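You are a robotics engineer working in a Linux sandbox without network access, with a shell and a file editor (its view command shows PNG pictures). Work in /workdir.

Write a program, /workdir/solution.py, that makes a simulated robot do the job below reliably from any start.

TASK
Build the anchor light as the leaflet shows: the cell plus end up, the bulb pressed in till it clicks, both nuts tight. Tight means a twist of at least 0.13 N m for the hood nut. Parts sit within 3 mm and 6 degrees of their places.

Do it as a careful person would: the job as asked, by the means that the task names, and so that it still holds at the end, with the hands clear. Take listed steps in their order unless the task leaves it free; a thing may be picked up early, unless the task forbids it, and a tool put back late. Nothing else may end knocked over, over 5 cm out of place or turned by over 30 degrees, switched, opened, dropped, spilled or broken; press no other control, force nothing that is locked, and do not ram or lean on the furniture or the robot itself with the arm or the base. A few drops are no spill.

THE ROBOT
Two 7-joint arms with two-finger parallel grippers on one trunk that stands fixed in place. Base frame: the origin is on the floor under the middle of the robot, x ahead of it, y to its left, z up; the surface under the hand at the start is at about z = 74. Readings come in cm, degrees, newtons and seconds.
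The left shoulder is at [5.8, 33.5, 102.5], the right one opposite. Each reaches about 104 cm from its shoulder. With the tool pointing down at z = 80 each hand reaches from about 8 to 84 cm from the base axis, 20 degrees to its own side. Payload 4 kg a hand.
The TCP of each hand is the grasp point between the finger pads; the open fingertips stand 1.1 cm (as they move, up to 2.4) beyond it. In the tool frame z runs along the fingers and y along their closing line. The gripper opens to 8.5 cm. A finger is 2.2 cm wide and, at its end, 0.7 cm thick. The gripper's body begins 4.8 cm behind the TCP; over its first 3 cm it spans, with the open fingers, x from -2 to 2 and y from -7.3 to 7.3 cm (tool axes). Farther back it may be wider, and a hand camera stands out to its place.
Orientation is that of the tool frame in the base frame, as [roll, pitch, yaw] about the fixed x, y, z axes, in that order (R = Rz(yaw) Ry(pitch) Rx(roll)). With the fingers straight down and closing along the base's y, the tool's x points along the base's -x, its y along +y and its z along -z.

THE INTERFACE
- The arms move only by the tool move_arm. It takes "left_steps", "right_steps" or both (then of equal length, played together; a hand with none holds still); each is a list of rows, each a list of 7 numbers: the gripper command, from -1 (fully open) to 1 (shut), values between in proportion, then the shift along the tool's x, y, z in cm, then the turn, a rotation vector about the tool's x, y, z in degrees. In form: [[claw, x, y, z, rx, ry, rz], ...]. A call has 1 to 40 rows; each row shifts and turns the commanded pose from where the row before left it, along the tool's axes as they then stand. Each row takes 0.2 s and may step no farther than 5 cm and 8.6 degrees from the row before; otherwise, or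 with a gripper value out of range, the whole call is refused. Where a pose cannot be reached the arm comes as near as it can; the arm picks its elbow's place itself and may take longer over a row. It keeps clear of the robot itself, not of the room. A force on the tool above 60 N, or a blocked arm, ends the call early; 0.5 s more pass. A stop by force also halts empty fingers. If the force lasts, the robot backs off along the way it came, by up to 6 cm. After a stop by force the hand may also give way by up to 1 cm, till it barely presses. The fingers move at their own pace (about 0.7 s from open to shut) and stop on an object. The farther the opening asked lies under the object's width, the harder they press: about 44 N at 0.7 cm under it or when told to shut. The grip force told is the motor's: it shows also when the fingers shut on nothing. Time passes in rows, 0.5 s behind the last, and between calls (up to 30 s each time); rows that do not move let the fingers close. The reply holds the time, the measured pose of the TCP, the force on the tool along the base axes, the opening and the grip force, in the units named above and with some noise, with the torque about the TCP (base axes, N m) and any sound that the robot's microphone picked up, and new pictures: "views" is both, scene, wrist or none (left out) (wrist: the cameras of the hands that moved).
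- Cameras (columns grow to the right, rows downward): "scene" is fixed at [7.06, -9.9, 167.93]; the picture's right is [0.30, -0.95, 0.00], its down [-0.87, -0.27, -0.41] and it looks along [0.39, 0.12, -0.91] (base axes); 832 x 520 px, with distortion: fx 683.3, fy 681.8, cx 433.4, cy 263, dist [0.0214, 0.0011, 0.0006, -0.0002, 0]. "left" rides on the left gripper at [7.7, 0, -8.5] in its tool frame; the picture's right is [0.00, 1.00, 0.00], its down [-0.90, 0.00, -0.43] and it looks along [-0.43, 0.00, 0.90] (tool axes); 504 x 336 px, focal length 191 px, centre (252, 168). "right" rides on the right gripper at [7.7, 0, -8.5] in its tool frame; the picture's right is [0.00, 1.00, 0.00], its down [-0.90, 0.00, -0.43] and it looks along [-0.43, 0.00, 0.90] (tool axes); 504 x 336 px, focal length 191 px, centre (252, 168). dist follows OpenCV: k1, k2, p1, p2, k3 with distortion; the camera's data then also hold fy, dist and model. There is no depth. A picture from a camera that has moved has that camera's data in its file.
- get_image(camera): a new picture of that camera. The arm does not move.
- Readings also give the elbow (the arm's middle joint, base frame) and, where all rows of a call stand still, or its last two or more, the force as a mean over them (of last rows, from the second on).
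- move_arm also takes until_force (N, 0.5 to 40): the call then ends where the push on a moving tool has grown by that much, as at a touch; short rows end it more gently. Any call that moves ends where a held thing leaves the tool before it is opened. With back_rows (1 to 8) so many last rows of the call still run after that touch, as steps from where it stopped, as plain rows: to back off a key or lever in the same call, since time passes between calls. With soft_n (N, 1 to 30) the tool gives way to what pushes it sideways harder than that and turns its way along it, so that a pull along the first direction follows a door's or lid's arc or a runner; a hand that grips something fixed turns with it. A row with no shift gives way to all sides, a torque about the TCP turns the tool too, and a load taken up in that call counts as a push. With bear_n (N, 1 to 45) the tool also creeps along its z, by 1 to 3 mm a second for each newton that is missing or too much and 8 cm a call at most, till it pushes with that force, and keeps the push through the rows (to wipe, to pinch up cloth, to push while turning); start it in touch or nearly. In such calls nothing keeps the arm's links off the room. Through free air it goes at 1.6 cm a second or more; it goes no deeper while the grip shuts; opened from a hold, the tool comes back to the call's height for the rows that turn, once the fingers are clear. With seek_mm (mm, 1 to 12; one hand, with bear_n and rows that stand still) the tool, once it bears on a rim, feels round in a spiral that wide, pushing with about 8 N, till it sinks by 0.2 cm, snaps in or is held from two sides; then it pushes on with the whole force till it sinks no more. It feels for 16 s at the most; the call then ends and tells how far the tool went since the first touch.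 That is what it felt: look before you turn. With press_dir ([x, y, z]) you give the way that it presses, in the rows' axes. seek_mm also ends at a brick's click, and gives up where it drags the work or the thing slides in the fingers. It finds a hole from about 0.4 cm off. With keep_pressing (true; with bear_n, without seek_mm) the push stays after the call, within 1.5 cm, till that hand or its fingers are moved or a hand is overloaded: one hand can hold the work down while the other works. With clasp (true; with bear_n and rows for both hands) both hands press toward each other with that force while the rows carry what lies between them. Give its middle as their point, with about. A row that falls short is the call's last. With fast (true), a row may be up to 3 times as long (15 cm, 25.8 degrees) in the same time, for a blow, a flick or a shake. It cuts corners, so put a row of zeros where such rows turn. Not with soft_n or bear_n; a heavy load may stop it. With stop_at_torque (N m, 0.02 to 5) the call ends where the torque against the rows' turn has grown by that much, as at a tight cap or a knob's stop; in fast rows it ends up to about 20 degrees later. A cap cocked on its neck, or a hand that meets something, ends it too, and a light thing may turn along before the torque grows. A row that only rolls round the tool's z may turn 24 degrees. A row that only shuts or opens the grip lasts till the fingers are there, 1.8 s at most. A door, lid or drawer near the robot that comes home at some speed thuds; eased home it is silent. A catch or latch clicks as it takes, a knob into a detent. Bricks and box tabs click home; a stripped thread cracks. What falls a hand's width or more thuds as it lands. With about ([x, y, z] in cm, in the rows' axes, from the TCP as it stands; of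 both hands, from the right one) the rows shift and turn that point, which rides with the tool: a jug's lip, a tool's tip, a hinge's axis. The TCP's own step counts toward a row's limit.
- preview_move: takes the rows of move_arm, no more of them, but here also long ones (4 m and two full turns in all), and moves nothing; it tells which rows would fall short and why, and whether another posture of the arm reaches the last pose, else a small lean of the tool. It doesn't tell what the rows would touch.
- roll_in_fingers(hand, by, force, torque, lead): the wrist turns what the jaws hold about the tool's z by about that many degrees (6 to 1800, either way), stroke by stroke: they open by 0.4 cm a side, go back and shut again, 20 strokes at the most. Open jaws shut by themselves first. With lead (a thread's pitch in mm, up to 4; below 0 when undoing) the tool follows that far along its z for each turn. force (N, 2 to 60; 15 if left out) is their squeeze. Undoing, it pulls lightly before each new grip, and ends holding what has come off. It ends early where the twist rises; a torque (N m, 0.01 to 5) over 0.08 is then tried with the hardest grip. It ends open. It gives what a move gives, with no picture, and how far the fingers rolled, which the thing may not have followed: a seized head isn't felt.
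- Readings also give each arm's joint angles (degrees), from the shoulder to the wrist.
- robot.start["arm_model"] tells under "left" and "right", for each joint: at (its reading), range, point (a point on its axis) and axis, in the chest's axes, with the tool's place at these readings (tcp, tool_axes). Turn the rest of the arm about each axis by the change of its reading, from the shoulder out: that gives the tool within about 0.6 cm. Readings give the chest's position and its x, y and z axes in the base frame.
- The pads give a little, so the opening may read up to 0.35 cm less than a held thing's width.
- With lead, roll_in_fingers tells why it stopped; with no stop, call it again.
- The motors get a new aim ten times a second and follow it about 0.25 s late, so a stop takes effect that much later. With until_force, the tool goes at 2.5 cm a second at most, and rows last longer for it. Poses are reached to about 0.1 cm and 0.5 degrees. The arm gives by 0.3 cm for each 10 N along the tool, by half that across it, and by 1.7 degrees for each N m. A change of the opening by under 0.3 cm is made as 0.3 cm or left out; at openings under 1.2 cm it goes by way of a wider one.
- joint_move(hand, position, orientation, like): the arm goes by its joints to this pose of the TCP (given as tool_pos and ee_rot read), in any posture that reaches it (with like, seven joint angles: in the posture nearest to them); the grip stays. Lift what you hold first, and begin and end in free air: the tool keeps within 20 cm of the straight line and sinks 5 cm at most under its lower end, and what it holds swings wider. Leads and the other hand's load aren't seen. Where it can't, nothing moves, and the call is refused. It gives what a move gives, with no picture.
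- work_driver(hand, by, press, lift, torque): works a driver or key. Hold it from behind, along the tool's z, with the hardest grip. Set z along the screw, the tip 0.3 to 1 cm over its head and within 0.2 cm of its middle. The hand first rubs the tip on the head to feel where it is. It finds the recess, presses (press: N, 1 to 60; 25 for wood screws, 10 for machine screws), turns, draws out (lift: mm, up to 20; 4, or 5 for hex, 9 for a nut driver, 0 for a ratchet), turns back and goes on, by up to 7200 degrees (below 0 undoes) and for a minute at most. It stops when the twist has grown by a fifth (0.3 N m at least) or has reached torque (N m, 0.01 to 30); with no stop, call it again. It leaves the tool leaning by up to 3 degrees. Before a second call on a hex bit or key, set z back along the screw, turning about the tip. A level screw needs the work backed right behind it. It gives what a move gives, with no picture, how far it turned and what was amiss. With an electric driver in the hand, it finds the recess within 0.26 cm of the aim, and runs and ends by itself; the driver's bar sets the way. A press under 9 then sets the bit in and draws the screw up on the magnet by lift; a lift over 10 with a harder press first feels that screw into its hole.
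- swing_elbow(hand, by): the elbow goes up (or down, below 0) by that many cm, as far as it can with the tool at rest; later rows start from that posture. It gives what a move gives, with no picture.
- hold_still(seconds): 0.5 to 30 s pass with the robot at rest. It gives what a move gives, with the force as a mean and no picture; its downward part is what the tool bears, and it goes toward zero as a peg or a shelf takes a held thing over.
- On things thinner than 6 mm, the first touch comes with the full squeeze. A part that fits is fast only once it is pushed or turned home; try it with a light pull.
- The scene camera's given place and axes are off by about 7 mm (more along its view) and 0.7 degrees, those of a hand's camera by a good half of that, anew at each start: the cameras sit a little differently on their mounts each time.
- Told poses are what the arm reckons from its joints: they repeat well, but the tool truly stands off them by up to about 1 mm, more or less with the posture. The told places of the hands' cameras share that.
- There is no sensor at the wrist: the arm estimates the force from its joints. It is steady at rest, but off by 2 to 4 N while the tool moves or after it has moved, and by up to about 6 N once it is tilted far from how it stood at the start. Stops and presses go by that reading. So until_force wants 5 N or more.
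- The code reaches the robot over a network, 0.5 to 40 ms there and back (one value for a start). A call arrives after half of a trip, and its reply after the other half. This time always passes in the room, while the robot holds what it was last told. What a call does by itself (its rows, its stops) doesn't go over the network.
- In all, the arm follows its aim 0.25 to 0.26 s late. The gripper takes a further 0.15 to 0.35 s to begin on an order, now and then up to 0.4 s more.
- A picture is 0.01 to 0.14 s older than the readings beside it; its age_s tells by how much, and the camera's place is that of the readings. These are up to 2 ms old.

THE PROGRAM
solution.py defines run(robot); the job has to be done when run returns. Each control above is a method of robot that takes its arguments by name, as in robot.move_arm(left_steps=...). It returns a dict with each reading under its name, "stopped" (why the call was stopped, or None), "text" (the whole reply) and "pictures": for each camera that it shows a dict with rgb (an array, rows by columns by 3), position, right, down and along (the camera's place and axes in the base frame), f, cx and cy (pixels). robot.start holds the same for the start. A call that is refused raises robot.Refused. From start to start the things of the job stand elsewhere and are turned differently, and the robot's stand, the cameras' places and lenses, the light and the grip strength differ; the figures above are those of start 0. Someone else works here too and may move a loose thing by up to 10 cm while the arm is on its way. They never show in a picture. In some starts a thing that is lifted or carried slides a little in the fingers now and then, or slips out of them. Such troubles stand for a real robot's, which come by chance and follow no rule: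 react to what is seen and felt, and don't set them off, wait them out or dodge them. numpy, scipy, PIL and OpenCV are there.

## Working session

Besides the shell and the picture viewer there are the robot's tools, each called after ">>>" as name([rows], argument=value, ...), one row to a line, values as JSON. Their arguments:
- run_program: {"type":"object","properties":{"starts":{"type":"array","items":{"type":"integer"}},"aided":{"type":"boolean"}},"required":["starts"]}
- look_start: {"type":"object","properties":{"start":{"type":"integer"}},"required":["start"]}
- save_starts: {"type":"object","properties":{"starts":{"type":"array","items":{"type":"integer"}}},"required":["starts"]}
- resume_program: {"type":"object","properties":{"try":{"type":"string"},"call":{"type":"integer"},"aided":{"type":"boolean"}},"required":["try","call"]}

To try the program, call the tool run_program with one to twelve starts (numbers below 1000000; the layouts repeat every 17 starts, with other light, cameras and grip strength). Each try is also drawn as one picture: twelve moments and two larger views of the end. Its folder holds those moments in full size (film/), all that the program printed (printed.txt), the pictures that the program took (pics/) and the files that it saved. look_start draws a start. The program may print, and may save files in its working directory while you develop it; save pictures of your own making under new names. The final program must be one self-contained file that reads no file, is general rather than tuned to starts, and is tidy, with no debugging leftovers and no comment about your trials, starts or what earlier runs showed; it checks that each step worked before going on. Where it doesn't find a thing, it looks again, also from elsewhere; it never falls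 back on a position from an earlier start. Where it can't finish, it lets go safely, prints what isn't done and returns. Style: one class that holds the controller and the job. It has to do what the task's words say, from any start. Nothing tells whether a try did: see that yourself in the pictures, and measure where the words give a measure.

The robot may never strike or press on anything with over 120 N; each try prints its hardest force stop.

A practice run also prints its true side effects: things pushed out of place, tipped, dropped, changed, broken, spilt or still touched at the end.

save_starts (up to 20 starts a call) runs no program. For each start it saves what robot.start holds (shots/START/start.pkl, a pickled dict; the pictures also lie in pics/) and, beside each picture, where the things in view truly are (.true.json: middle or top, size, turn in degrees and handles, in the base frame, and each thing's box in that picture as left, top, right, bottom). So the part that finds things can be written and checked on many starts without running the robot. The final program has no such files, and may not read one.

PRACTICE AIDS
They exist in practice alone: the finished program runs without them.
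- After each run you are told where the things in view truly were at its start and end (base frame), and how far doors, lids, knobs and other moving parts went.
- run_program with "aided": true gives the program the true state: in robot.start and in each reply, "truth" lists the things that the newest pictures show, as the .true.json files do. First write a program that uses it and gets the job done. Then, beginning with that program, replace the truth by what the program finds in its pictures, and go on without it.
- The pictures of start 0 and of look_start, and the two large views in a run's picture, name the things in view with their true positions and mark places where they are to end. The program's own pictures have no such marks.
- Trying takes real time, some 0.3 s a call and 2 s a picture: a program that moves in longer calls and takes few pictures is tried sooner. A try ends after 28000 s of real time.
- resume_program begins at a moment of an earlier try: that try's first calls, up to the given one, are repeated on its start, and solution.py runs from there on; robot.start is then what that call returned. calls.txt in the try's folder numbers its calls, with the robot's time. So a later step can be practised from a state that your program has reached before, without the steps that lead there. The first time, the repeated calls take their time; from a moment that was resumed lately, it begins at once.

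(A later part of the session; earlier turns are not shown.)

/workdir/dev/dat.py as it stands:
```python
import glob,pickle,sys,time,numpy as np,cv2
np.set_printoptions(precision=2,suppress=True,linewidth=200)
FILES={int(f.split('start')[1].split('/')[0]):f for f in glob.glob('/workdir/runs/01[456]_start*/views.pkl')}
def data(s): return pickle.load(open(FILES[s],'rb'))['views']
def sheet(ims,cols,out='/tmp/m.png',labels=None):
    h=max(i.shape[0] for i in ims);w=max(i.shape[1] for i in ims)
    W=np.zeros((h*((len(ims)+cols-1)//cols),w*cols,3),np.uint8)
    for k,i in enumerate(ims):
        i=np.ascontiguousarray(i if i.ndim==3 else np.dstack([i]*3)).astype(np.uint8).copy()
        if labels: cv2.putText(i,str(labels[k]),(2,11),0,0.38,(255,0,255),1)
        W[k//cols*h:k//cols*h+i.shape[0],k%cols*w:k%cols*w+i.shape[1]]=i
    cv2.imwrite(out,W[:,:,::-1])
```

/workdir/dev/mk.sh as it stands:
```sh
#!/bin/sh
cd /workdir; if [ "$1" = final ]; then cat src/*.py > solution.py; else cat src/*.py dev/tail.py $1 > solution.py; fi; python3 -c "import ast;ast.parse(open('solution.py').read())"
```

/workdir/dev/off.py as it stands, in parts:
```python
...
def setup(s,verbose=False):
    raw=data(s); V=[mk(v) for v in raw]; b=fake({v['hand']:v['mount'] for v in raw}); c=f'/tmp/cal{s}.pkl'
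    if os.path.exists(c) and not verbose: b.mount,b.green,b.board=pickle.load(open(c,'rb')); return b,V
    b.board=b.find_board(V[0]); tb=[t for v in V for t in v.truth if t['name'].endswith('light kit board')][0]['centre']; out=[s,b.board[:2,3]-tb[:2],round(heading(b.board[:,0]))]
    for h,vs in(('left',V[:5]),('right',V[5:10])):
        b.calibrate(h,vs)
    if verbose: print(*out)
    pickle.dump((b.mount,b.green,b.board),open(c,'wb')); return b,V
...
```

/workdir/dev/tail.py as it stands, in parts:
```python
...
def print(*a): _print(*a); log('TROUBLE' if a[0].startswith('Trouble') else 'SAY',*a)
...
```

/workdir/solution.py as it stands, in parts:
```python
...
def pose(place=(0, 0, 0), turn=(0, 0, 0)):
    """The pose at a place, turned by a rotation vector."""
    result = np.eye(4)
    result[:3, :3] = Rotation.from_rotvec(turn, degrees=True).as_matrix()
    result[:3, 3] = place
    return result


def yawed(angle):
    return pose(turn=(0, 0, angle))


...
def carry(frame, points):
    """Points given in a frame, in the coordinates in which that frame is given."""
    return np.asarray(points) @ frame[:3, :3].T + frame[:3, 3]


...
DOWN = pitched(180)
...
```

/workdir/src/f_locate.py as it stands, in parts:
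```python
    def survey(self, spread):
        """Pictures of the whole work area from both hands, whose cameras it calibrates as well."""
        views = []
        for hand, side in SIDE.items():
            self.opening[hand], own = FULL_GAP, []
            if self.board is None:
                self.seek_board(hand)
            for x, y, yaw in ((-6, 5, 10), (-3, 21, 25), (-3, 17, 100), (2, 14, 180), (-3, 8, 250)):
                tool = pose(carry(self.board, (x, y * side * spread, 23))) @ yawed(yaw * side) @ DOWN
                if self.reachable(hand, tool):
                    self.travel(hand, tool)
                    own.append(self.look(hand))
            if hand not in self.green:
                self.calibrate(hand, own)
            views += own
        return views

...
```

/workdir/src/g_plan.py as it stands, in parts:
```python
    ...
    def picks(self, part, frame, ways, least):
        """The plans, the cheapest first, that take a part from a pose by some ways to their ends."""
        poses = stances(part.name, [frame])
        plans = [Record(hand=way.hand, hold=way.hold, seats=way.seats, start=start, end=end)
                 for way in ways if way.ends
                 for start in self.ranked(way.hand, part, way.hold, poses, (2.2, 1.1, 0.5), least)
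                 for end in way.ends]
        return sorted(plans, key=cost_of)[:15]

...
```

```bash
cd /workdir; cat src/h_job.py; cat dev/tail.py
```

```text
    # ------------------------------------------------------------------------ handling parts

    def in_fingers(self, part):
        return (self.readings[part.hand + '_gripper_force'] > 6
                and abs(self.gap(part.hand) - part.hold.width) < 0.45)

    def check_grip(self, part):
        if not self.in_fingers(part):
            raise RuntimeError(f'the {part.name} is not in the fingers')

    def pick(self, part, plan):
        """Takes a last look at a part from just above it, grips it and lifts it."""
        hand = part.hand = plan.hand
        part.pose, part.hold = plan.start.pose, plan.hold
        self.opening[hand], last = plan.start.opening, centre(part)
        self.travel(hand, shifted(plan.start.tool, z=4))
        likeness = self.settle(part, [self.look(hand)])
        tool = part.pose @ plan.hold.tool
        room = self.room(self.outline(hand), [tool], self.obstacles(part)).min()
        if likeness < PLAUSIBLE or length(centre(part) - last) > 0.45 or room < 0.05:
            raise RuntimeError(f'the {part.name} has been moved')
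        self.move(hand, shifted(tool, z=3))
        if self.lower(hand, tool, 0.4, 8) > 0.3:
            raise RuntimeError(f'the fingers met something beside the {part.name}')
        part.in_hand = inverse(self.tool(hand)) @ part.pose
        part.in_hand[1, 3] = inverse(plan.hold.tool)[1, 3]
        self.grip(hand, plan.hold.width - PARTS[part.name].squeeze)
        self.check_grip(part)
        self.held = part
        self.lift(hand, 7)
        self.check_grip(part)

    def aim(self, part, goal, height):
        """Carries the held part over a goal and sees there how it sits in the fingers."""
        self.travel(part.hand, shifted(goal, z=height) @ inverse(part.in_hand))
        return self.watch(part)

    def watch(self, part):
        """Sees how the held part sits in the fingers, in which it may have slid or turned."""
        view, guesses = self.look(part.hand), []
        self.check_grip(part)
        slides = box((0,), (0,), np.linspace(-1.2, 1.2, 25))
        doubt = np.where(abs(slides[:, 2]) > 0.05, 0.07 + 0.06 * abs(slides[:, 2]), 0)
        for spin in range(-30, 31, 3) if part.name in EARED else (0,):
            part.pose = view.tool @ part.in_hand @ yawed(spin)
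            scores = self.likeness(part, [view], slides) - doubt
            guesses.append((scores.max(), shifted(part.pose, *slides[scores.argmax()])))
        part.pose = max(guesses, key=lambda guess: guess[0])[1]
        self.fit([part], [view], IN_HAND, view.tool @ pose((0, 0, fingertip(view.gap) - 0.7)))
        part.in_hand = inverse(view.tool) @ part.pose
        return view

    def release(self, part, opening):
        self.held = None
        self.grip(part.hand, opening)
        self.lift(part.hand, 5)

    def put_down(self, part, end):
        """Sets the held part down on the board."""
        self.aim(part, end.pose, 3)
        tool = end.pose @ inverse(part.in_hand)
        self.move(part.hand, shifted(tool, z=2))
        self.lower(part.hand, shifted(tool, z=-0.4), 0.2, 6)
        part.pose = end.pose
        self.release(part, end.opening)

    def seat(self, part, end):
        """Lowers the held part into its place on the light; feels for the way in if it catches."""
        hand, base, facts = part.hand, self.light[0], PARTS[part.name]
        place, hover = inverse(base.pose) @ end.pose, facts.entry + 1.5
        for _ in range(3):
            view = self.aim(part, base.pose @ place, hover)
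            self.fit(self.light, [view], NESTED, pose(centre(base)))
            goal = base.pose @ place
            tool = goal @ inverse(part.in_hand)
            if self.room(hand_shape(part.hold.width)[2:], [tool], self.obstacles()).min() < 0.1:
                raise RuntimeError(f'the {part.name} sits too askew in the fingers')
            self.move(hand, *[shifted(tool, z=facts.entry + 0.8)] * 2)
            deep = shifted(tool, z=-0.8)
            if all(self.lower(hand, deep, 0.25, force) > 0.8 + facts.margin for force in (7, 9)):
                self.bear(hand, 12, seek_mm=3)
                self.lower(hand, shifted(self.tool(hand), z=-facts.entry - 0.8), 0.25, 7)
                self.watch(part)
            self.check_grip(part)
            if self.snapped or abs((self.tool(hand) @ part.in_hand - goal)[2, 3]) < facts.margin:
                part.pose = goal
                return
            self.lift(hand, tool[2, 3] + hover - self.tool(hand)[2, 3])
        raise RuntimeError(f'the {part.name} does not go into its place')

    def bear(self, hand, force, **options):
        """Presses straight down, from where the tool is, with a force."""
        tool = self.tool(hand)
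        self.call('move_arm', **{hand + '_steps': self.rows(hand, [tool] * 6, 1, 1)},
                  bear_n=force, press_dir=(-tool[2, :3]).tolist(), **options)

    def confirm(self, part):
        """Looks whether a part that was let go at its seat is there, if need be from elsewhere."""
        def seen(views):
            shifts = box(*[(-0.1, 0, 0.1)] * 3)
            down, up = (self.likeness(part, views, shifts + (0, 0, z)).max() for z in (0, 1.2))
            return down > max(PLAUSIBLE, up - 0.05)

        if not seen([self.look(part.hand)]) and not seen(self.inspect(part)):
            raise RuntimeError(f'the {part.name} is not seen in its place')

    def recover(self):
        """Sets down what is still held and takes the hands up and away from the work."""
        part = self.held
        if part is not None and self.in_fingers(part):
            places = stances(part.name, self.free_places(part, 0) + self.free_places(part, 90))
            for end in self.ranked(part.hand, part, part.hold, places)[:1]:
                self.put_down(part, end)
        self.held = None
        for hand in SIDE:
            if self.tool(hand)[2, 3] < 100:
                self.grip(hand, min(self.gap(hand) + 1.0, FULL_GAP))
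                self.lift(hand, 6)

    # ------------------------------------------------------------------------------- the job

    def install(self, part):
        """Gets a part to its seat, starting afresh whenever something goes wrong."""
        troubles = []
        for _ in range(12):
            try:
                if troubles:
                    self.recover()
                self.locate(part)
                plan = self.plan(part)
                self.pick(part, plan)
                if not plan.seats:
                    self.put_down(part, plan.end)
                    continue
                self.seat(part, plan.end)
                if part.name == 'nut':
                    self.start_thread(part)
                self.release(part, plan.end.opening)
                self.confirm(part)
                self.light.append(part)
                return
            except RuntimeError as trouble:
                print(f'Trouble: {trouble}.')
                troubles.append(str(trouble))
                if troubles.count(str(trouble)) > 3:
                    break
        raise RuntimeError(f'the {part.name} could not be put in place')

    def press(self, bulb):
        """Pushes the bulb down with the shut fingertips, harder and harder, till it clicks."""
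        hand = bulb.hand
        tool = (pose(carry(bulb.pose, (0, 0, HEIGHTS['bulb'] + fingertip(0))))
                @ yawed(heading(self.light[0].pose[:, 0]) - 90 + 90 * SIDE[hand]) @ DOWN)
        self.opening[hand] = 0.0
        self.travel(hand, shifted(tool, z=2))
        self.lower(hand, shifted(tool, z=-0.8), 0.2, 6)
        touch = self.tool(hand)
        for force in (15, 22, 30, 38, 45, 45):
            if not self.snapped:
                self.bear(hand, force)
        if not self.snapped:
            self.move(hand, touch)
            self.move(hand, shifted(touch, z=-1.6), step=0.1)
        self.lift(hand, 6)
        if not self.snapped:
            raise RuntimeError('the bulb has not clicked')

    def spin(self, nut, strokes):
        """Runs a nut down its rod, or up it with strokes below 0; tells whether it came to bear.

        The stroke lies across the line of the rods, where the knob leaves the fingers room.
        """
        hand, shut = nut.hand, nut.hold.width - PARTS['nut'].squeeze
        there, back = (shut, AJAR) if strokes > 0 else (AJAR, shut)
        for _ in range(0, abs(strokes), 3):
            rows, last = [], self.tool(hand)
            for _ in range(3):
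                nut.pose = shifted(nut.pose, z=-np.sign(strokes) * PITCH * STROKE / 360)
                start = nut.pose @ nut.hold.tool
                rows += [row(there), *[row(there, yawed(STROKE / 4))] * 4, row(there),
                         row(back), *[row(back, yawed(-STROKE / 4))] * 4,
                         row(back, inverse(last) @ start)]
                last = start
            guard = {'stop_at_torque': TWIST + 0.1} if strokes > 0 else {}
            if self.call('move_arm', **{hand + '_steps': rows + [row(shut)]}, **guard)['stopped']:
                return True
            self.check_grip(nut)
        return False

    def regrip(self, nut, phase=0.0):
        """Takes a new grip on a nut, with full force and some degrees into the stroke."""
        self.grip(nut.hand, AJAR)
        self.move(nut.hand, *[nut.pose @ nut.hold.tool @ yawed(phase)] * 2)
        self.grip(nut.hand, 0.0)
        self.check_grip(nut)

    def start_thread(self, nut):
        """Screws a nut down to just over the hood, which one tight nut alone would tip.

        A nut that jams on the way is taken off again.
        """
        self.held = None
        for strokes in range(3, 19, 3):
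            if self.spin(nut, 3):
                self.regrip(nut)
                if self.spin(nut, 3):
                    self.regrip(nut)
                    self.spin(nut, -strokes - 6)
                    self.held = nut
                    self.lift(nut.hand, 4)
                    raise RuntimeError('the nut jams on its thread')

    def twist(self, nut):
        """Turns a nut till it stands the full twist twice running; returns how far that was."""
        hand, phase, total, stands = nut.hand, 0.0, 0.0, 0
        for _ in range(14):
            self.regrip(nut, phase)
            start = self.tool(hand)
            reply = self.move(hand, start @ yawed(STROKE - phase), stop_at_torque=TWIST)
            turned = turn_of(inverse(start) @ self.tool(hand))[2]
            phase, total = (phase + turned) % FLAT, total + turned
            stands = stands + 1 if reply['stopped'] and turned < 9 else 0
            if stands == 2:
                return total
        raise RuntimeError('a nut does not get tight')

    def tighten(self, nuts):
        """Tightens the nuts by turns, till the work on one has left the other tight."""
        for count, nut in enumerate(nuts[::-1] * 3):
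            self.opening[nut.hand] = AJAR
            self.travel(nut.hand, nut.pose @ nut.hold.tool)
            if count < 2:
                self.spin(nut, 9)
            turned = self.twist(nut)
            self.release(nut, AJAR)
            if count >= 2 and turned < FLAT:
                return
        raise RuntimeError('the nuts do not stay tight')

    def build(self):
        """Does the job; where it cannot go on it lets go safely and tells what is left."""
        left = [f'putting in the {name}' for name in ORDER] + ['tightening the nuts']
        try:
            for hand in sorted(SIDE, key=lambda hand: -SIDE[hand] * self.tool(hand)[1, 3]):
                self.park(hand)
            parts = self.take_stock()
            for part in parts:
                self.snapped = False
                self.install(part)
                if part.name == 'bulb':
                    self.press(part)
                left.pop(0)
            self.tighten(parts[-2:])
            print('The anchor light is built.')
        except (RuntimeError, LookupError, ValueError) as trouble:
            print(f'Stopping: {trouble}. Not done: {", ".join(left)}.')
        for step in (self.recover, partial(self.park, 'left'), partial(self.park, 'right')):
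            try:
                step()
            except RuntimeError as trouble:
                print(f'Trouble in clearing the hands: {trouble}.')


def run(robot):
    AnchorLightBuilder(robot).build()


# ---- development logging
import pickle, sys, time, traceback
np.set_printoptions(precision=2,suppress=True,linewidth=220)
LOG=open('log.txt','w'); VIEWS=[]; TRUTH={}; NC=[0]
def log(*a): LOG.write(' '.join(map(str,a))+'\n'); LOG.flush()
def tr(thing):
    c=[t for t in TRUTH.get('last',[]) if t['name'].split()[-1]==thing.name]
    if not c or thing.pose is None: return ''
    t=min(c,key=lambda t:length(centre(thing)-t['centre']))
    return f"err {centre(thing)-t['centre']} tilt {tilt_of(thing):.0f}/{t['tilt']}"+(f" yaw {wrap(2*(heading(thing.pose[:,0])-t['yaw']))/2:.1f}" if thing.name in('base','deck','hood') else '')
_print=print
def print(*a): _print(*a); log('TROUBLE' if a[0].startswith('Trouble') else 'SAY',*a)
class Dev(AnchorLightBuilder):
    def call(self,control,**a):
        r=super().call(control,**a); NC[0]+=1
        h=a.get('hand') or ('left' if 'left_steps' in a else 'right' if 'right_steps' in a else None)
        snd=[l for l in r['text'].splitlines() if 'heard' in l]
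        if h and (r['stopped'] or snd or 'bear_n' in a or 'stop_at_torque' in a or control!='move_arm'):
            log('    ',control,{k:v for k,v in a.items() if 'steps' not in k and k not in('position','orientation','like','press_dir')},h,self.tool(h)[:3,3],'F',r[h+'_force'],'Tz',r[h+'_torque'][2],'g',self.gap(h),'t',r['time'],'|',(r['stopped'] or '')[:75],snd)
        return r
    def look(self,hand):
        self.call('hold_still',seconds=0.5); r=self.robot.get_image(camera=hand); p=r['pictures'][hand]; TRUTH['last']=r.get('truth') or []
        v=Record(hand=hand,tool=self.tool(hand),gap=self.gap(hand),f=p['f'],centre=np.array([p['cx'],p['cy']])-.5,rgb=p['rgb'].astype(np.float32),maps=None)
        VIEWS.append(dict(hand=hand,tool=v.tool,gap=v.gap,png=cv2.imencode('.png',p['rgb'])[1],truth=TRUTH['last'],tag=traceback.extract_stack()[-2].name,time=self.readings['time'],
            things=[(t.name,t.pose.copy(),getattr(t,'in_hand',None) if t is self.held else None,any(t is s for s in self.light)) for t in self.things]))
        return v
    def search(self,part,views,around,radius):
        t0=time.time(); s=super().search(part,views,around,radius); log(f'  search {part.name} r{radius} v{len(VIEWS)-1} {s:.2f}',centre(part),f'tilt {tilt_of(part):.0f}',tr(part),f'{time.time()-t0:.1f}s'); return s
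    def settle(self,part,views):
        s=super().settle(part,views)
        if traceback.extract_stack()[-2].name!='search': log(f'  settle {part.name} v{len(VIEWS)-1} {s:.2f}',centre(part),tr(part))
        return s
    def fit(self,things,views,slack,axes):
        before=things[0].pose.copy(); c0=centre(things[0]); super().fit(things,views,slack,axes); who=traceback.extract_stack()[-2].name
        if who!='settle': log(f'  fit/{who} {things[0].name} v{len(VIEWS)-1} {self.likeness(things[0],views)[0]:.2f} moved',(centre(things[0])-c0)@axes[:3,:3],turn_of(things[0].pose@inverse(before))@axes[:3,:3],tr(things[0]))
    def plan(self,part):
        t0=time.time(); p=super().plan(part)
        d=lambda o:f'{o.tool[:3,3]} lean {np.degrees(np.arccos(min(1,-o.tool[2,2]))):.0f} yaw {swing_twist(p.hand,o.tool)[3]:.0f} cost {o.cost:.1f} open {o.opening:.1f}'
        log(f'PLAN {part.name} {p.hand} seats={p.seats}',d(p.start),'->',d(p.end),f'{time.time()-t0:.1f}s t={self.readings["time"]}'); return p
    def reachable(self,hand,*path):
        r=super().reachable(hand,*path)
        if not r: log('    unreachable',hand,path[-1][:3,3],round(swing_twist(hand,path[-1])[3]))
        return r
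    def check_grip(self,part):
        log('    gap',self.gap(part.hand),self.readings[part.hand+'_gripper_force'],'Tz',self.readings[part.hand+'_torque'][2],'yaw %.0f'%swing_twist(part.hand,self.tool(part.hand))[3]); super().check_grip(part)
    def lower(self,hand,end,step,force):
        r=super().lower(hand,end,step,force)
        if sys._getframe(1).f_code.co_name!='travel': log(f'    lower {r:.2f}',self.tool(hand)[:2,3]-end[:2,3])
        return r
    def likeness(self,thing,views,offsets=np.zeros((1,3))):
        r=super().likeness(thing,views,offsets)
        if sys._getframe(2).f_code.co_name=='seen': log(f'  confirm {thing.name} v{len(VIEWS)-1} {r.max():.2f}',tr(thing))
        return r
    def twist(self,nut):
        r=super().twist(nut); log('  TWIST',round(r),self.readings['time']); return r
    def release(self,part,opening):
        super().release(part,opening)
        if sys._getframe(1).f_code.co_name=='tighten':
            self.look(part.hand); log('  state',' ; '.join(f"{t['name'][-4:]} {t['centre']} y{t['yaw']:.0f} t{t['tilt']}" for t in TRUTH['last'] if t['name'].split()[-1] in('nut','hood','base')))
def run(robot):
    b=Dev(robot)
    try: b.build()
    finally:
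        log('END',b.readings['time'],NC)
        pickle.dump(dict(views=VIEWS,mount=b.mount,green=b.green,board=b.board),open('views.pkl','wb'))
```

```bash
cd /workdir; pkill -f evalmoved.py; python3 - <<'E'
import re
p='src/f_locate.py'; s=open(p).read()
s=s.replace("""                tool = pose(carry(self.board, (x, y * side * spread, 23))) @ yawed(yaw * side) @ DOWN
""","""                tool = pose(carry(self.board, (x, y * side * spread, 23)), (0, 0, yaw * side)) @ DOWN
""")
s=s.replace("""                tool = pose(carry(self.board, (x, y * side * spread, 23)), (0, 0, yaw * side)) @ DOWN
""","""                place = carry(self.board, (x, y * side * spread, 23))
                tool = pose(place, (0, 0, yaw * side)) @ DOWN
""")
open(p,'w').write(s)
p='src/g_plan.py'; s=open(p).read()
s=s.replace('''"""The plans, the cheapest first, that take a part from a pose by some ways to their ends."""''','''"""The plans, the cheapest first, that take a part from a pose to the ends of some ways."""''')
open(p,'w').write(s)
E
dev/mk.sh final; awk 'length>100{print FILENAME": "FNR}' solution.py; cat dev/off.py; cat dev/evalsurvey.py; cat dev/evalplan.py; ls runs; ls shots | head -30
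```

```text
import sys; sys.path.insert(0,'/workdir/dev')
from dat import *
import os
exec(''.join(open('/workdir/src/'+f).read() for f in sorted(os.listdir('/workdir/src')) if f.endswith('.py')))
def mk(v): return Record(hand=v['hand'],tool=v['tool'],gap=v['gap'],f=191.1,centre=np.array([251.5,167.5]),rgb=v['rgb'].astype(np.float32),maps=None,tag=v['tag'],truth=v['truth'])
def fake(mounts):
    b=AnchorLightBuilder.__new__(AnchorLightBuilder); b.mount=dict(mounts); b.green={}; b.board=None; b.things=[]; b.held=None; return b
def setup(s,verbose=False):
    raw=data(s); V=[mk(v) for v in raw]; b=fake({v['hand']:v['mount'] for v in raw}); c=f'/tmp/cal{s}.pkl'
    if os.path.exists(c) and not verbose: b.mount,b.green,b.board=pickle.load(open(c,'rb')); return b,V
    b.board=b.find_board(V[0]); tb=[t for v in V for t in v.truth if t['name'].endswith('light kit board')][0]['centre']; out=[s,b.board[:2,3]-tb[:2],round(heading(b.board[:,0]))]
    for h,vs in(('left',V[:5]),('right',V[5:10])):
        b.calibrate(h,vs)
    if verbose: print(*out)
    pickle.dump((b.mount,b.green,b.board),open(c,'wb')); return b,V
def truths(views):
    out={}
    for v in views:
        for t in v.truth:
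            n=t['name'].split()[-1]
            if n in SHAPES: out[n+(str(np.round(t['centre'][:2],-0).tolist()) if n=='nut' else '')]=t
    return [Record(name=t['name'].split()[-1],t=t,pose=pose(t['centre'])@yawed(t['yaw'])@pose(turn=(t['tilt'],0,0))@pose((0,0,-t['size'][2]/2))) for t in out.values()]
def overlay(b,v,things,c,half=None,size=300):
    u=b.pixels(v,np.array(c,float)); d=length(b.camera(v)[:3,3]-c); half=int(half*191/d); k=size/(2*half)
    M=np.array([[k,0,size/2-k*u[0]],[0,k,size/2-k*u[1]]]); im=cv2.warpAffine(v.rgb,M,(size,size),flags=cv2.INTER_CUBIC); im=(255*(np.clip(im,0,255)/255)**.8).astype(np.uint8)
    for t in things:
        for p in b.pixels(v,b.sighting(t,v).points)@M[:,:2].T+M[:,2]: cv2.circle(im,(int(p[0]*8),int(p[1]*8)),6,(255,0,0),-1,cv2.LINE_AA,3)
    return im[::-1,::-1]
def load(run):
    import glob
    d=pickle.load(open(glob.glob(f'/workdir/runs/{run}*/views.pkl')[0],'rb')); b=fake(d['mount']); b.green=d['green']; b.board=d['board']; V=[]
    for v in d['views']:
        r=Record(hand=v['hand'],tool=v['tool'],gap=v['gap'],f=191.1,centre=np.array([251.5,167.5]),rgb=cv2.imdecode(v['png'],1).astype(np.float32) if len(d['views'])<120 or len(V)<60 else None,maps=None,tag=v['tag'],truth=v['truth'],time=v['time'])
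        r.things=[Record(name=n,pose=(v['tool']@ih if ih is not None else p),held=ih is not None,seated=se) for n,p,ih,se in v['things']]; V.append(r)
    return b,V
def full(b,v,k=1.0):
    b.things=v.things; im=cv2.resize(v.rgb,None,fx=k,fy=k,interpolation=cv2.INTER_CUBIC); im=(255*(np.clip(im,0,255)/255)**.85).astype(np.uint8)
    for t in v.things:
        for p in (b.pixels(v,b.sighting(t,v).points)+.5)*k-.5: cv2.circle(im,(int(p[0]*8),int(p[1]*8)),5,(255,0,0),-1,cv2.LINE_AA,3)
    return im
exec(open('/workdir/dev/off.py').read())
from multiprocessing import Pool
cv2.setNumThreads(1)
def one(s):
    t0=time.time(); b,V=setup(s); S=V[:10]; T=truths(S); out=[]
    base=Record(name='base',pose=b.board@yawed(90)); b.things=[base,Record(name='fixtures',pose=b.board)]; out.append('base %.2f'%b.settle(base,S))
    for name in sorted(ORDER,key=lambda n:-RADII[n]):
        p=Record(name=name,pose=b.board); sc=b.search(p,S,b.board[:2,3],48); b.things.append(p)
        t=min([t for t in T if t.name==name],key=lambda t:length(centre(t)-centre(p))); e=length(centre(t)-centre(p))
        tilt=round(np.degrees(np.arccos(p.pose[2,2]))); ye=wrap(2*(heading(p.pose[:,0])-t.t['yaw']))/2 if name in EARED else 0
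        bad=e>.3 or abs(tilt-t.t['tilt'])>20 or abs(ye)>3
        out.append(f"{name} {sc:.2f}"+(f" **e{e:.1f} t{tilt} y{ye:.0f}**" if bad else ''))
    return f'{s} '+' | '.join(out)+f' {time.time()-t0:.0f}s'
if __name__=='__main__':
    with Pool(2) as P:
        for r in P.imap(one,[int(a) for a in sys.argv[1:]] or sorted(FILES)): print(r,flush=True)
exec(open('/workdir/dev/off.py').read())
from multiprocessing import Pool
cv2.setNumThreads(1)
AnchorLightBuilder.reachable=lambda self,hand,*p: True
def world(s):
    c=f'/tmp/world{s}.pkl'; b,V=setup(s); S=V[:10]
    if os.path.exists(c): parts=pickle.load(open(c,'rb'))
    b.light=[Record(name='base',pose=b.board@yawed(90))]; b.things=[Record(name='fixtures',pose=b.board),*b.light]
    if os.path.exists(c): b.things+=parts
    else:
        parts=[Record(name=n,pose=None) for n in ORDER]
        for p in sorted(parts,key=lambda p:-RADII[p.name]): b.discover(p,S)
        pickle.dump(parts,open(c,'wb'))
    return b,parts
def show(p):
    d=lambda o:f'{np.degrees(np.arccos(min(1,-o.tool[2,2]))):.0f}/{swing_twist(p.hand,o.tool)[3]:.0f}/c{o.cost:.0f}'
    return f'{p.hand[0]} {d(p.start)}{"n" if p.start.opening-W<1.5 else ""}>{d(p.end)}'
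def play(b,parts):
    global W
    out=[]
    for p in parts:
        W=PARTS[p.name].width; o=[]
        for k in range(4):
            try: pl=b.plan(p)
            except RuntimeError: o.append('**NOPLAN**'); p.pose=b.seats(p,'left')[0]; break
            o.append(show(pl)); p.pose=pl.end.pose
            if pl.seats: break
        b.light.append(p); out.append(p.name+' '+' + '.join(o))
    return out
def one(s):
    b,parts=world(s); t0=time.time()
    return f'{s} '+' | '.join(play(b,parts))+f' {time.time()-t0:.0f}s'
if __name__=='__main__':
    with Pool(2) as P:
        for r in P.imap(one,[int(a) for a in sys.argv[1:]] or sorted(FILES)): print(r,flush=True)
002_start0
003_start0
004_start0
005_start0
006_start0
007_start0
008_start0
009_start0
010_start0
011_start0
011_start4
012_start4
013_start4
014_start19
014_start25
014_start28
015_start17
015_start18
015_start20
015_start21
015_start22
015_start23
015_start24
016_start26
016_start27
016_start29
016_start30
016_start31
016_start32
016_start33
017_start17
018_start17
018_start21
019_start21
020_start34
020_start35
021_start36
021_start37
021_start39
021_start52
022_start36
022_start37
022_start46
022_start48
023_start38
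023_start40
023_start41
023_start42
023_start43
023_start48
0
1
10
11
12
13
14
15
16
2
3
4
5
6
7
8
9
```

```bash
cd /workdir; export OMP_NUM_THREADS=1; cat > /tmp/fb.py <<'E'
exec(open('/workdir/dev/off.py').read())
for s in sorted(FILES):
    try: setup(s,verbose=True)
    except Exception as e: print(s,'ERR',repr(e))
E
time python3 /tmp/fb.py; time timeout 500 python3 dev/evalsurvey.py
```

```text
17 [0.5 0. ] -2
18 [0. 0.] 2
19 [-0.5  0. ] -2
20 [-0.5 -0.5] -2
21 [-1.  0.] -2
22 [ 0. -1.] -2
23 [-0.5  0. ] 2
24 [ 0.  -0.5] 2
25 [-0.5  0. ] -2
26 [-0.5  0. ] 2
27 [-0.5 -0.5] -2
28 [-0.5 -1. ] -2
29 [0. 0.] -2
30 [-0.5 -0.5] 2
31 [ 0.5 -1. ] -2
32 [ 0.  -0.5] -2
33 [-0.5 -0.5] -2
17 base 0.66 | deck 0.81 | hood 0.68 | lens 0.69 | cell 0.66 | bulb 0.55 | nut 0.77 | nut 0.60 16s
18 base 0.65 | deck 0.85 | hood 0.65 | lens 0.74 | cell 0.70 | bulb 0.58 | nut 0.73 | nut 0.57 15s
19 base 0.64 | deck 0.76 | hood 0.62 | lens 0.71 | cell 0.60 | bulb 0.48 | nut 0.70 | nut 0.69 17s
20 base 0.63 | deck 0.81 | hood 0.66 | lens 0.70 | cell 0.70 | bulb 0.63 | nut 0.59 | nut 0.52 16s
21 base 0.61 | deck 0.84 | hood 0.71 | lens 0.67 | cell 0.68 | bulb 0.47 | nut 0.78 | nut 0.75 17s
22 base 0.62 | deck 0.66 | hood 0.71 | lens 0.75 | cell 0.66 | bulb 0.45 | nut 0.72 | nut 0.68 17s
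23 base 0.64 | deck 0.73 | hood 0.66 | lens 0.75 | cell 0.73 | bulb 0.50 | nut 0.72 | nut 0.68 16s
24 base 0.61 | deck 0.79 | hood 0.71 | lens 0.75 | cell 0.62 | bulb 0.59 | nut 0.78 | nut 0.60 16s
25 base 0.62 | deck 0.83 | hood 0.71 | lens 0.78 | cell 0.67 | bulb 0.58 | nut 0.63 | nut 0.61 15s
26 base 0.63 | deck 0.74 | hood 0.66 | lens 0.73 | cell 0.71 | bulb 0.49 | nut 0.62 | nut 0.59 17s
27 base 0.65 | deck 0.75 | hood 0.64 | lens 0.69 | cell 0.78 | bulb 0.59 | nut 0.56 | nut 0.53 15s
28 base 0.61 | deck 0.82 | hood 0.68 | lens 0.76 | cell 0.57 | bulb 0.63 | nut 0.80 | nut 0.66 15s
29 base 0.62 | deck 0.83 | hood 0.72 | lens 0.70 | cell 0.78 | bulb 0.62 | nut 0.63 | nut 0.63 15s
30 base 0.62 | deck 0.84 | hood 0.72 | lens 0.75 | cell 0.65 | bulb 0.57 | nut 0.56 | nut 0.53 15s
31 base 0.66 | deck 0.81 | hood 0.70 | lens 0.77 | cell 0.78 | bulb 0.57 | nut 0.72 | nut 0.47 **e0.5 t0 y0** 15s
32 base 0.64 | deck 0.72 | hood 0.68 | lens 0.80 | cell 0.70 | bulb 0.57 | nut 0.79 | nut 0.55 15s
33 base 0.62 | deck 0.81 | hood 0.68 | lens 0.76 | cell 0.67 | bulb 0.59 | nut 0.73 | nut 0.58 13s
real	0m5.524s
user	0m5.004s
sys	0m0.440s

real	2m17.884s
user	4m20.852s
sys	0m0.794s
```

```bash
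cd /workdir; export OMP_NUM_THREADS=1; time timeout 560 python3 dev/evalplan.py
```

```text
17 cell r 0/-118/c0>0/-100/c9 | deck l 0/179/c1>0/90/c1 | bulb l 35/227/c2>55/190/c9 | lens r 0/-141/c0>0/-120/c0 | hood r 0/-134/c1>0/-140/c0 | nut l 0/99/c1>0/135/c3 | nut r 0/-123/c1>0/-45/c3 8s
18 cell r 0/-119/c0>0/-100/c10 | deck l 0/193/c0>0/80/c1 | bulb l 0/223/c2>0/150/c0 + l 45/240/c4>45/180/c7 | lens r 1/-129/c0>0/-120/c1 | hood r 0/-101/c0>0/-170/c1 | nut l 0/124/c1>0/135/c3 | nut r 0/-110/c2>0/-45/c4 29s
19 cell r 35/-0/c3>55/-80/c3 + l 0/130/c1>0/100/c10 | deck r 0/-105/c1>0/-100/c0 | bulb l 0/172/c0>0/150/c0 + l 45/240/c4>45/180/c6 | lens r 0/-149/c0>0/-120/c0 | hood r 0/-158/c1>0/-120/c0 | nut r 0/-184/c0>0/-45/c3 | nut r 20/-238/c2>20/-150/c0 + r 0/-140/c0>0/-45/c3 39s
20 cell r 0/-120/c0>0/-100/c9 | deck l 0/70/c0>0/110/c0 | bulb r 0/-149/c2>0/-150/c0 + r 35/-60/c3>55/-10/c8 | lens r 0/-131/c1>0/-120/c0 | hood r 0/-146/c0>0/-80/c1 | nut l 0/121/c3>0/135/c2 | nut r 0/-128/c1>0/-45/c3 28s
21 cell l 0/113/c0>0/100/c9 | deck l 0/163/c0>0/90/c0 | bulb l 0/101/c1>0/90/c0 + l 35/90/c3>55/10/c8 | lens l 0/131/c1>0/120/c1 | hood r 0/-114/c0>0/-130/c1 | nut r 0/-140/c0>0/-45/c3 | nut r 0/-140/c0>0/-45/c4 25s
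22 cell l 0/120/c1>0/100/c9 | deck r 13/-91/c1>0/-100/c1 | bulb l 35/110/c5>55/10/c8 | lens l 0/120/c0>0/120/c0 | hood r 0/-127/c0>0/-140/c1 | nut l 0/169/c1>0/135/c2 | nut r 20/-207/c3>20/-30/c1 + r 0/-130/c0>0/-45/c3 14s
23 cell l 0/133/c0>0/100/c10 | deck l 0/112/c2>0/100/c1 | bulb l 45/248/c6n>45/180/c6 | lens r 0/-151/c0>0/-120/c1 | hood r 0/-115/c0>0/-140/c1 | nut r 0/-196/c1>0/-45/c4 | nut r 20/-212/c2>20/-30/c1 + r 0/-140/c0>0/-45/c4 13s
24 cell r 0/-111/c0>0/-100/c9 | deck l 0/114/c0>0/100/c0 | bulb l 0/63/c3>0/180/c0 + l 35/90/c3>55/10/c8 | lens l 0/112/c0>0/120/c0 | hood r 0/-103/c0>0/-140/c1 | nut l 0/123/c0>0/135/c2 | nut l 0/102/c1>0/135/c2 26s
25 cell l 0/124/c0>0/100/c9 | deck l 0/175/c0>0/80/c0 | bulb l 0/234/c1>0/90/c0 + l 35/90/c3>55/10/c8 | lens r 0/-125/c0>0/-120/c1 | hood r 0/-161/c0>0/-100/c1 | nut r 0/-161/c1>0/-45/c3 | nut r 0/-141/c1>0/-45/c4 25s
26 cell l 0/133/c0>0/100/c9 | deck l 0/168/c1>0/90/c1 | bulb l 0/205/c0>0/120/c0 + l 35/30/c7>55/10/c8 | lens l 0/129/c1>0/120/c1 | hood l 0/120/c2>0/170/c1 | nut r 0/-138/c0>0/-45/c4 | nut l 0/95/c3>0/135/c3 25s
27 cell r 0/-103/c0>0/-100/c9 | deck r 0/-85/c0>0/-100/c0 | bulb l 45/254/c4>45/180/c7 | lens r 0/-139/c0>0/-120/c0 | hood r 0/-107/c1>0/-170/c1 | nut l 0/86/c2>0/135/c3 | nut r 0/-183/c1>0/-45/c3 7s
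28 cell r 45/-179/c3>45/-210/c1 + l 0/120/c0>0/100/c9 | deck l 0/161/c0>0/90/c0 | bulb l 0/80/c2>0/210/c1 + l 35/30/c6>55/10/c11 | lens l 0/120/c1>0/120/c0 | hood l 0/153/c1>0/110/c0 | nut l 0/121/c0>0/135/c2 | nut l 0/120/c1>0/135/c2 29s
29 cell l 0/134/c1>0/100/c9 | deck l 0/77/c0>0/110/c0 | bulb r 20/-43/c6n>70/-20/c9 | lens r 0/-130/c0>0/-120/c1 | hood l 0/126/c1>0/120/c0 | nut l 0/143/c1>0/135/c2 | nut l 0/98/c1>0/135/c2 7s
30 cell l 1/144/c0>0/100/c9 | deck l 0/61/c1>0/70/c1 | bulb r 35/-144/c3>55/-10/c8 | lens r 1/-131/c1>0/-120/c1 | hood r 0/-161/c0>0/-100/c1 | nut l 0/40/c4>0/135/c2 | nut l 0/139/c1>0/135/c3 8s
31 cell r 0/-100/c0>0/-100/c9 | deck r 0/-131/c2>0/-100/c0 | bulb l 0/53/c2>0/210/c1 + l 35/210/c3>55/190/c9 | lens r 0/-140/c1>0/-120/c0 | hood r 0/-167/c0>0/-80/c0 | nut r 0/-160/c0>0/-45/c3 | nut r 0/-90/c3>0/-45/c3 27s
32 cell l 0/117/c0>0/100/c10 | deck r 0/-98/c0>0/-100/c0 | bulb r 20/-134/c1>70/-20/c10 | lens r 0/-151/c1>0/-120/c0 | hood r 0/-164/c0>0/-100/c0 | nut r 0/-181/c2>0/-45/c3 | nut r 0/-102/c0>0/-45/c3 7s
33 cell l 0/131/c0>0/100/c10 | deck l 0/155/c0>0/100/c1 | bulb l 0/131/c1>0/120/c3 + r 20/-150/c1>70/-20/c9 | lens r 0/-140/c0>0/-120/c2 | hood l 0/50/c1>0/140/c2 | nut l 0/121/c1>0/135/c3 | nut l 0/139/c2>0/135/c4 25s
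real	2m58.386s
user	5m40.842s
sys	0m0.684s
```

```bash
cd /workdir; dev/mk.sh; wc -l solution.py
```

```text
1409 solution.py
```

>>> run_program(starts=[44,45,47,49,50], aided=true)

```text
start 44: the program ran to its end; ended at 715 s after 319 calls; force stops 0; side effects: none; picture: runs/024_start44/film.png
truly, at the start (base frame, cm): blue cell middle [41.1, 5.0, 77.9], turned -16.0 degrees; lamp deck middle [33.0, 10.1, 76.9], turned 106.0 degrees; ribbed lens middle [55.1, -15.4, 78.0], turned -78.0 degrees; lamp hood middle [41.7, -37.8, 75.8], turned 153.0 degrees; yellow bulb middle [43.6, 15.1, 75.8], turned -105.0 degrees; hood nut middle [57.7, -28.8, 75.9], turned 117.0 degrees; hood nut middle [61.0, 0.9, 75.9], turned -160.0 degrees; anchor light base middle [46.5, -5.0, 82.4], turned -90.0 degrees; anchor light kit board middle [46.5, -5.0, 74.8], turned -90.0 degrees; anchor light leaflet middle [75.5, -9.4, 87.3], turned -89.0 degrees
truly, at the end (base frame, cm): lamp deck middle [46.6, -4.9, 81.9], turned 89.0 degrees; ribbed lens middle [46.6, -4.9, 85.2], turned -58.0 degrees; lamp hood middle [46.6, -4.9, 89.6], turned 90.0 degrees; hood nut middle [46.5, -9.0, 89.7], turned 151.0 degrees; hood nut middle [46.6, -0.8, 89.7], turned -114.0 degrees
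The anchor light is built.

start 45: the program ran to its end; ended at 977 s after 464 calls; force stops 0; side effects: none; picture: runs/024_start45/film.png
truly, at the start (base frame, cm): blue cell middle [21.6, 21.1, 75.6], turned -88.0 degrees; lamp deck middle [52.2, 21.0, 76.9], turned 161.0 degrees; ribbed lens middle [28.1, 12.7, 78.0], turned -89.0 degrees; lamp hood middle [53.5, -7.4, 76.7], turned -47.0 degrees; yellow bulb middle [39.0, 28.2, 75.8], turned 103.0 degrees; hood nut middle [38.9, -6.4, 75.9], turned 13.0 degrees; hood nut middle [28.1, 1.4, 75.9], turned 35.0 degrees; anchor light base middle [41.5, 10.0, 82.4], turned -90.0 degrees; anchor light kit board middle [41.5, 10.0, 74.8], turned -90.0 degrees; anchor light leaflet middle [71.0, 10.0, 87.3], turned -90.0 degrees
truly, at the end (base frame, cm): lamp deck middle [41.6, 10.2, 81.9], turned 89.0 degrees; ribbed lens middle [41.6, 10.2, 85.2], turned -89.0 degrees; lamp hood middle [41.6, 10.1, 89.6], turned -91.0 degrees; hood nut middle [41.6, 14.3, 89.7], turned -114.0 degrees; hood nut middle [41.5, 6.1, 89.7], turned -40.0 degrees
Trouble: the cell has been moved.
Trouble: the left arm stopped: stopped in row 5 (left hand): the held thing left the tool; the commanded pose is now the measured one.
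Trouble: the left arm stopped: stopped in row 8 (left hand): the held thing left the tool; the commanded pose is now the measured one.
The anchor light is built.

start 47: the program ran to its end; ended at 694 s after 320 calls; force stops 0; side effects: none; picture: runs/024_start47/film.png
truly, at the start (base frame, cm): blue cell middle [59.5, 20.7, 77.9], turned -23.0 degrees; lamp deck middle [47.1, 20.2, 76.9], turned 81.0 degrees; ribbed lens middle [37.2, -18.8, 78.0], turned -97.0 degrees; lamp hood middle [50.0, -11.4, 76.7], turned 29.0 degrees; yellow bulb middle [39.1, 35.1, 75.0], turned -56.0 degrees; hood nut middle [61.4, -2.3, 75.9], turned -176.0 degrees; hood nut middle [59.5, 5.1, 75.9], turned -79.0 degrees; anchor light base middle [46.5, 5.0, 82.4], turned -90.0 degrees; anchor light kit board middle [46.5, 5.0, 74.8], turned -90.0 degrees; anchor light leaflet middle [75.0, 8.3, 87.3], turned -89.0 degrees
truly, at the end (base frame, cm): lamp deck middle [46.5, 5.1, 81.9], turned 89.0 degrees; ribbed lens middle [46.5, 5.1, 85.2], turned -86.0 degrees; lamp hood middle [46.5, 5.0, 89.6], turned 89.0 degrees; hood nut middle [46.4, 1.0, 89.7], turned 167.0 degrees; hood nut middle [46.5, 9.2, 89.7], turned -80.0 degrees
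The anchor light is built.

start 49: the program ran to its end; ended at 710 s after 316 calls; force stops 0; side effects: none; picture: runs/024_start49/film.png
truly, at the start (base frame, cm): blue cell middle [27.6, -12.7, 77.9], turned 103.0 degrees; lamp deck middle [29.9, 7.7, 76.9], turned 91.0 degrees; ribbed lens middle [35.5, -42.9, 77.1], turned 114.0 degrees; lamp hood middle [52.9, -17.7, 76.7], turned -154.0 degrees; yellow bulb middle [30.9, 21.4, 75.0], turned -46.0 degrees; hood nut middle [55.6, -26.1, 75.9], turned -19.0 degrees; hood nut middle [35.7, -28.1, 75.9], turned 89.0 degrees; anchor light leaflet middle [71.0, -10.0, 87.3], turned -90.0 degrees; anchor light base middle [41.5, -10.0, 82.4], turned -90.0 degrees; anchor light kit board middle [41.5, -10.0, 74.8], turned -90.0 degrees
truly, at the end (base frame, cm): lamp deck middle [41.6, -9.9, 81.9], turned 90.0 degrees; ribbed lens middle [41.6, -9.8, 85.2], turned 144.0 degrees; lamp hood middle [41.6, -9.9, 89.6], turned -90.0 degrees; yellow bulb middle [41.6, -9.9, 84.5], turned -5.0 degrees; hood nut middle [41.5, -14.0, 89.7], turned -70.0 degrees; hood nut middle [41.5, -5.8, 89.7], turned -133.0 degrees
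The anchor light is built.

start 50: the program ran to its end; ended at 850 s after 394 calls; force stops 0; side effects: none; picture: runs/024_start50/film.png
truly, at the start (base frame, cm): blue cell middle [43.1, 18.6, 77.9], turned 10.0 degrees; lamp deck middle [55.1, 22.4, 76.9], turned -35.0 degrees; ribbed lens middle [47.0, -26.7, 77.1], turned 33.0 degrees; lamp hood middle [46.3, 3.8, 76.7], turned 0.0 degrees; yellow bulb middle [42.9, 31.3, 74.9], turned 130.0 degrees; hood nut middle [46.5, -5.7, 75.9], turned -118.0 degrees; hood nut middle [69.3, 11.7, 75.9], turned 78.0 degrees; anchor light base middle [56.5, 5.0, 82.4], turned -90.0 degrees; anchor light kit board middle [56.5, 5.0, 74.8], turned -90.0 degrees
truly, at the end (base frame, cm): lamp deck middle [56.6, 5.2, 81.9], turned -90.0 degrees; ribbed lens middle [56.7, 5.2, 85.2], turned 52.0 degrees; lamp hood middle [56.7, 5.1, 89.6], turned 90.0 degrees; hood nut middle [56.6, 9.2, 89.7], turned -75.0 degrees; hood nut middle [56.6, 1.0, 89.7], turned -51.0 degrees
Trouble: the left arm stopped: stopped in row 5 (left hand): the held thing left the tool; the commanded pose is now the measured one.
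Trouble: the nut has been moved.
The anchor light is built.
```

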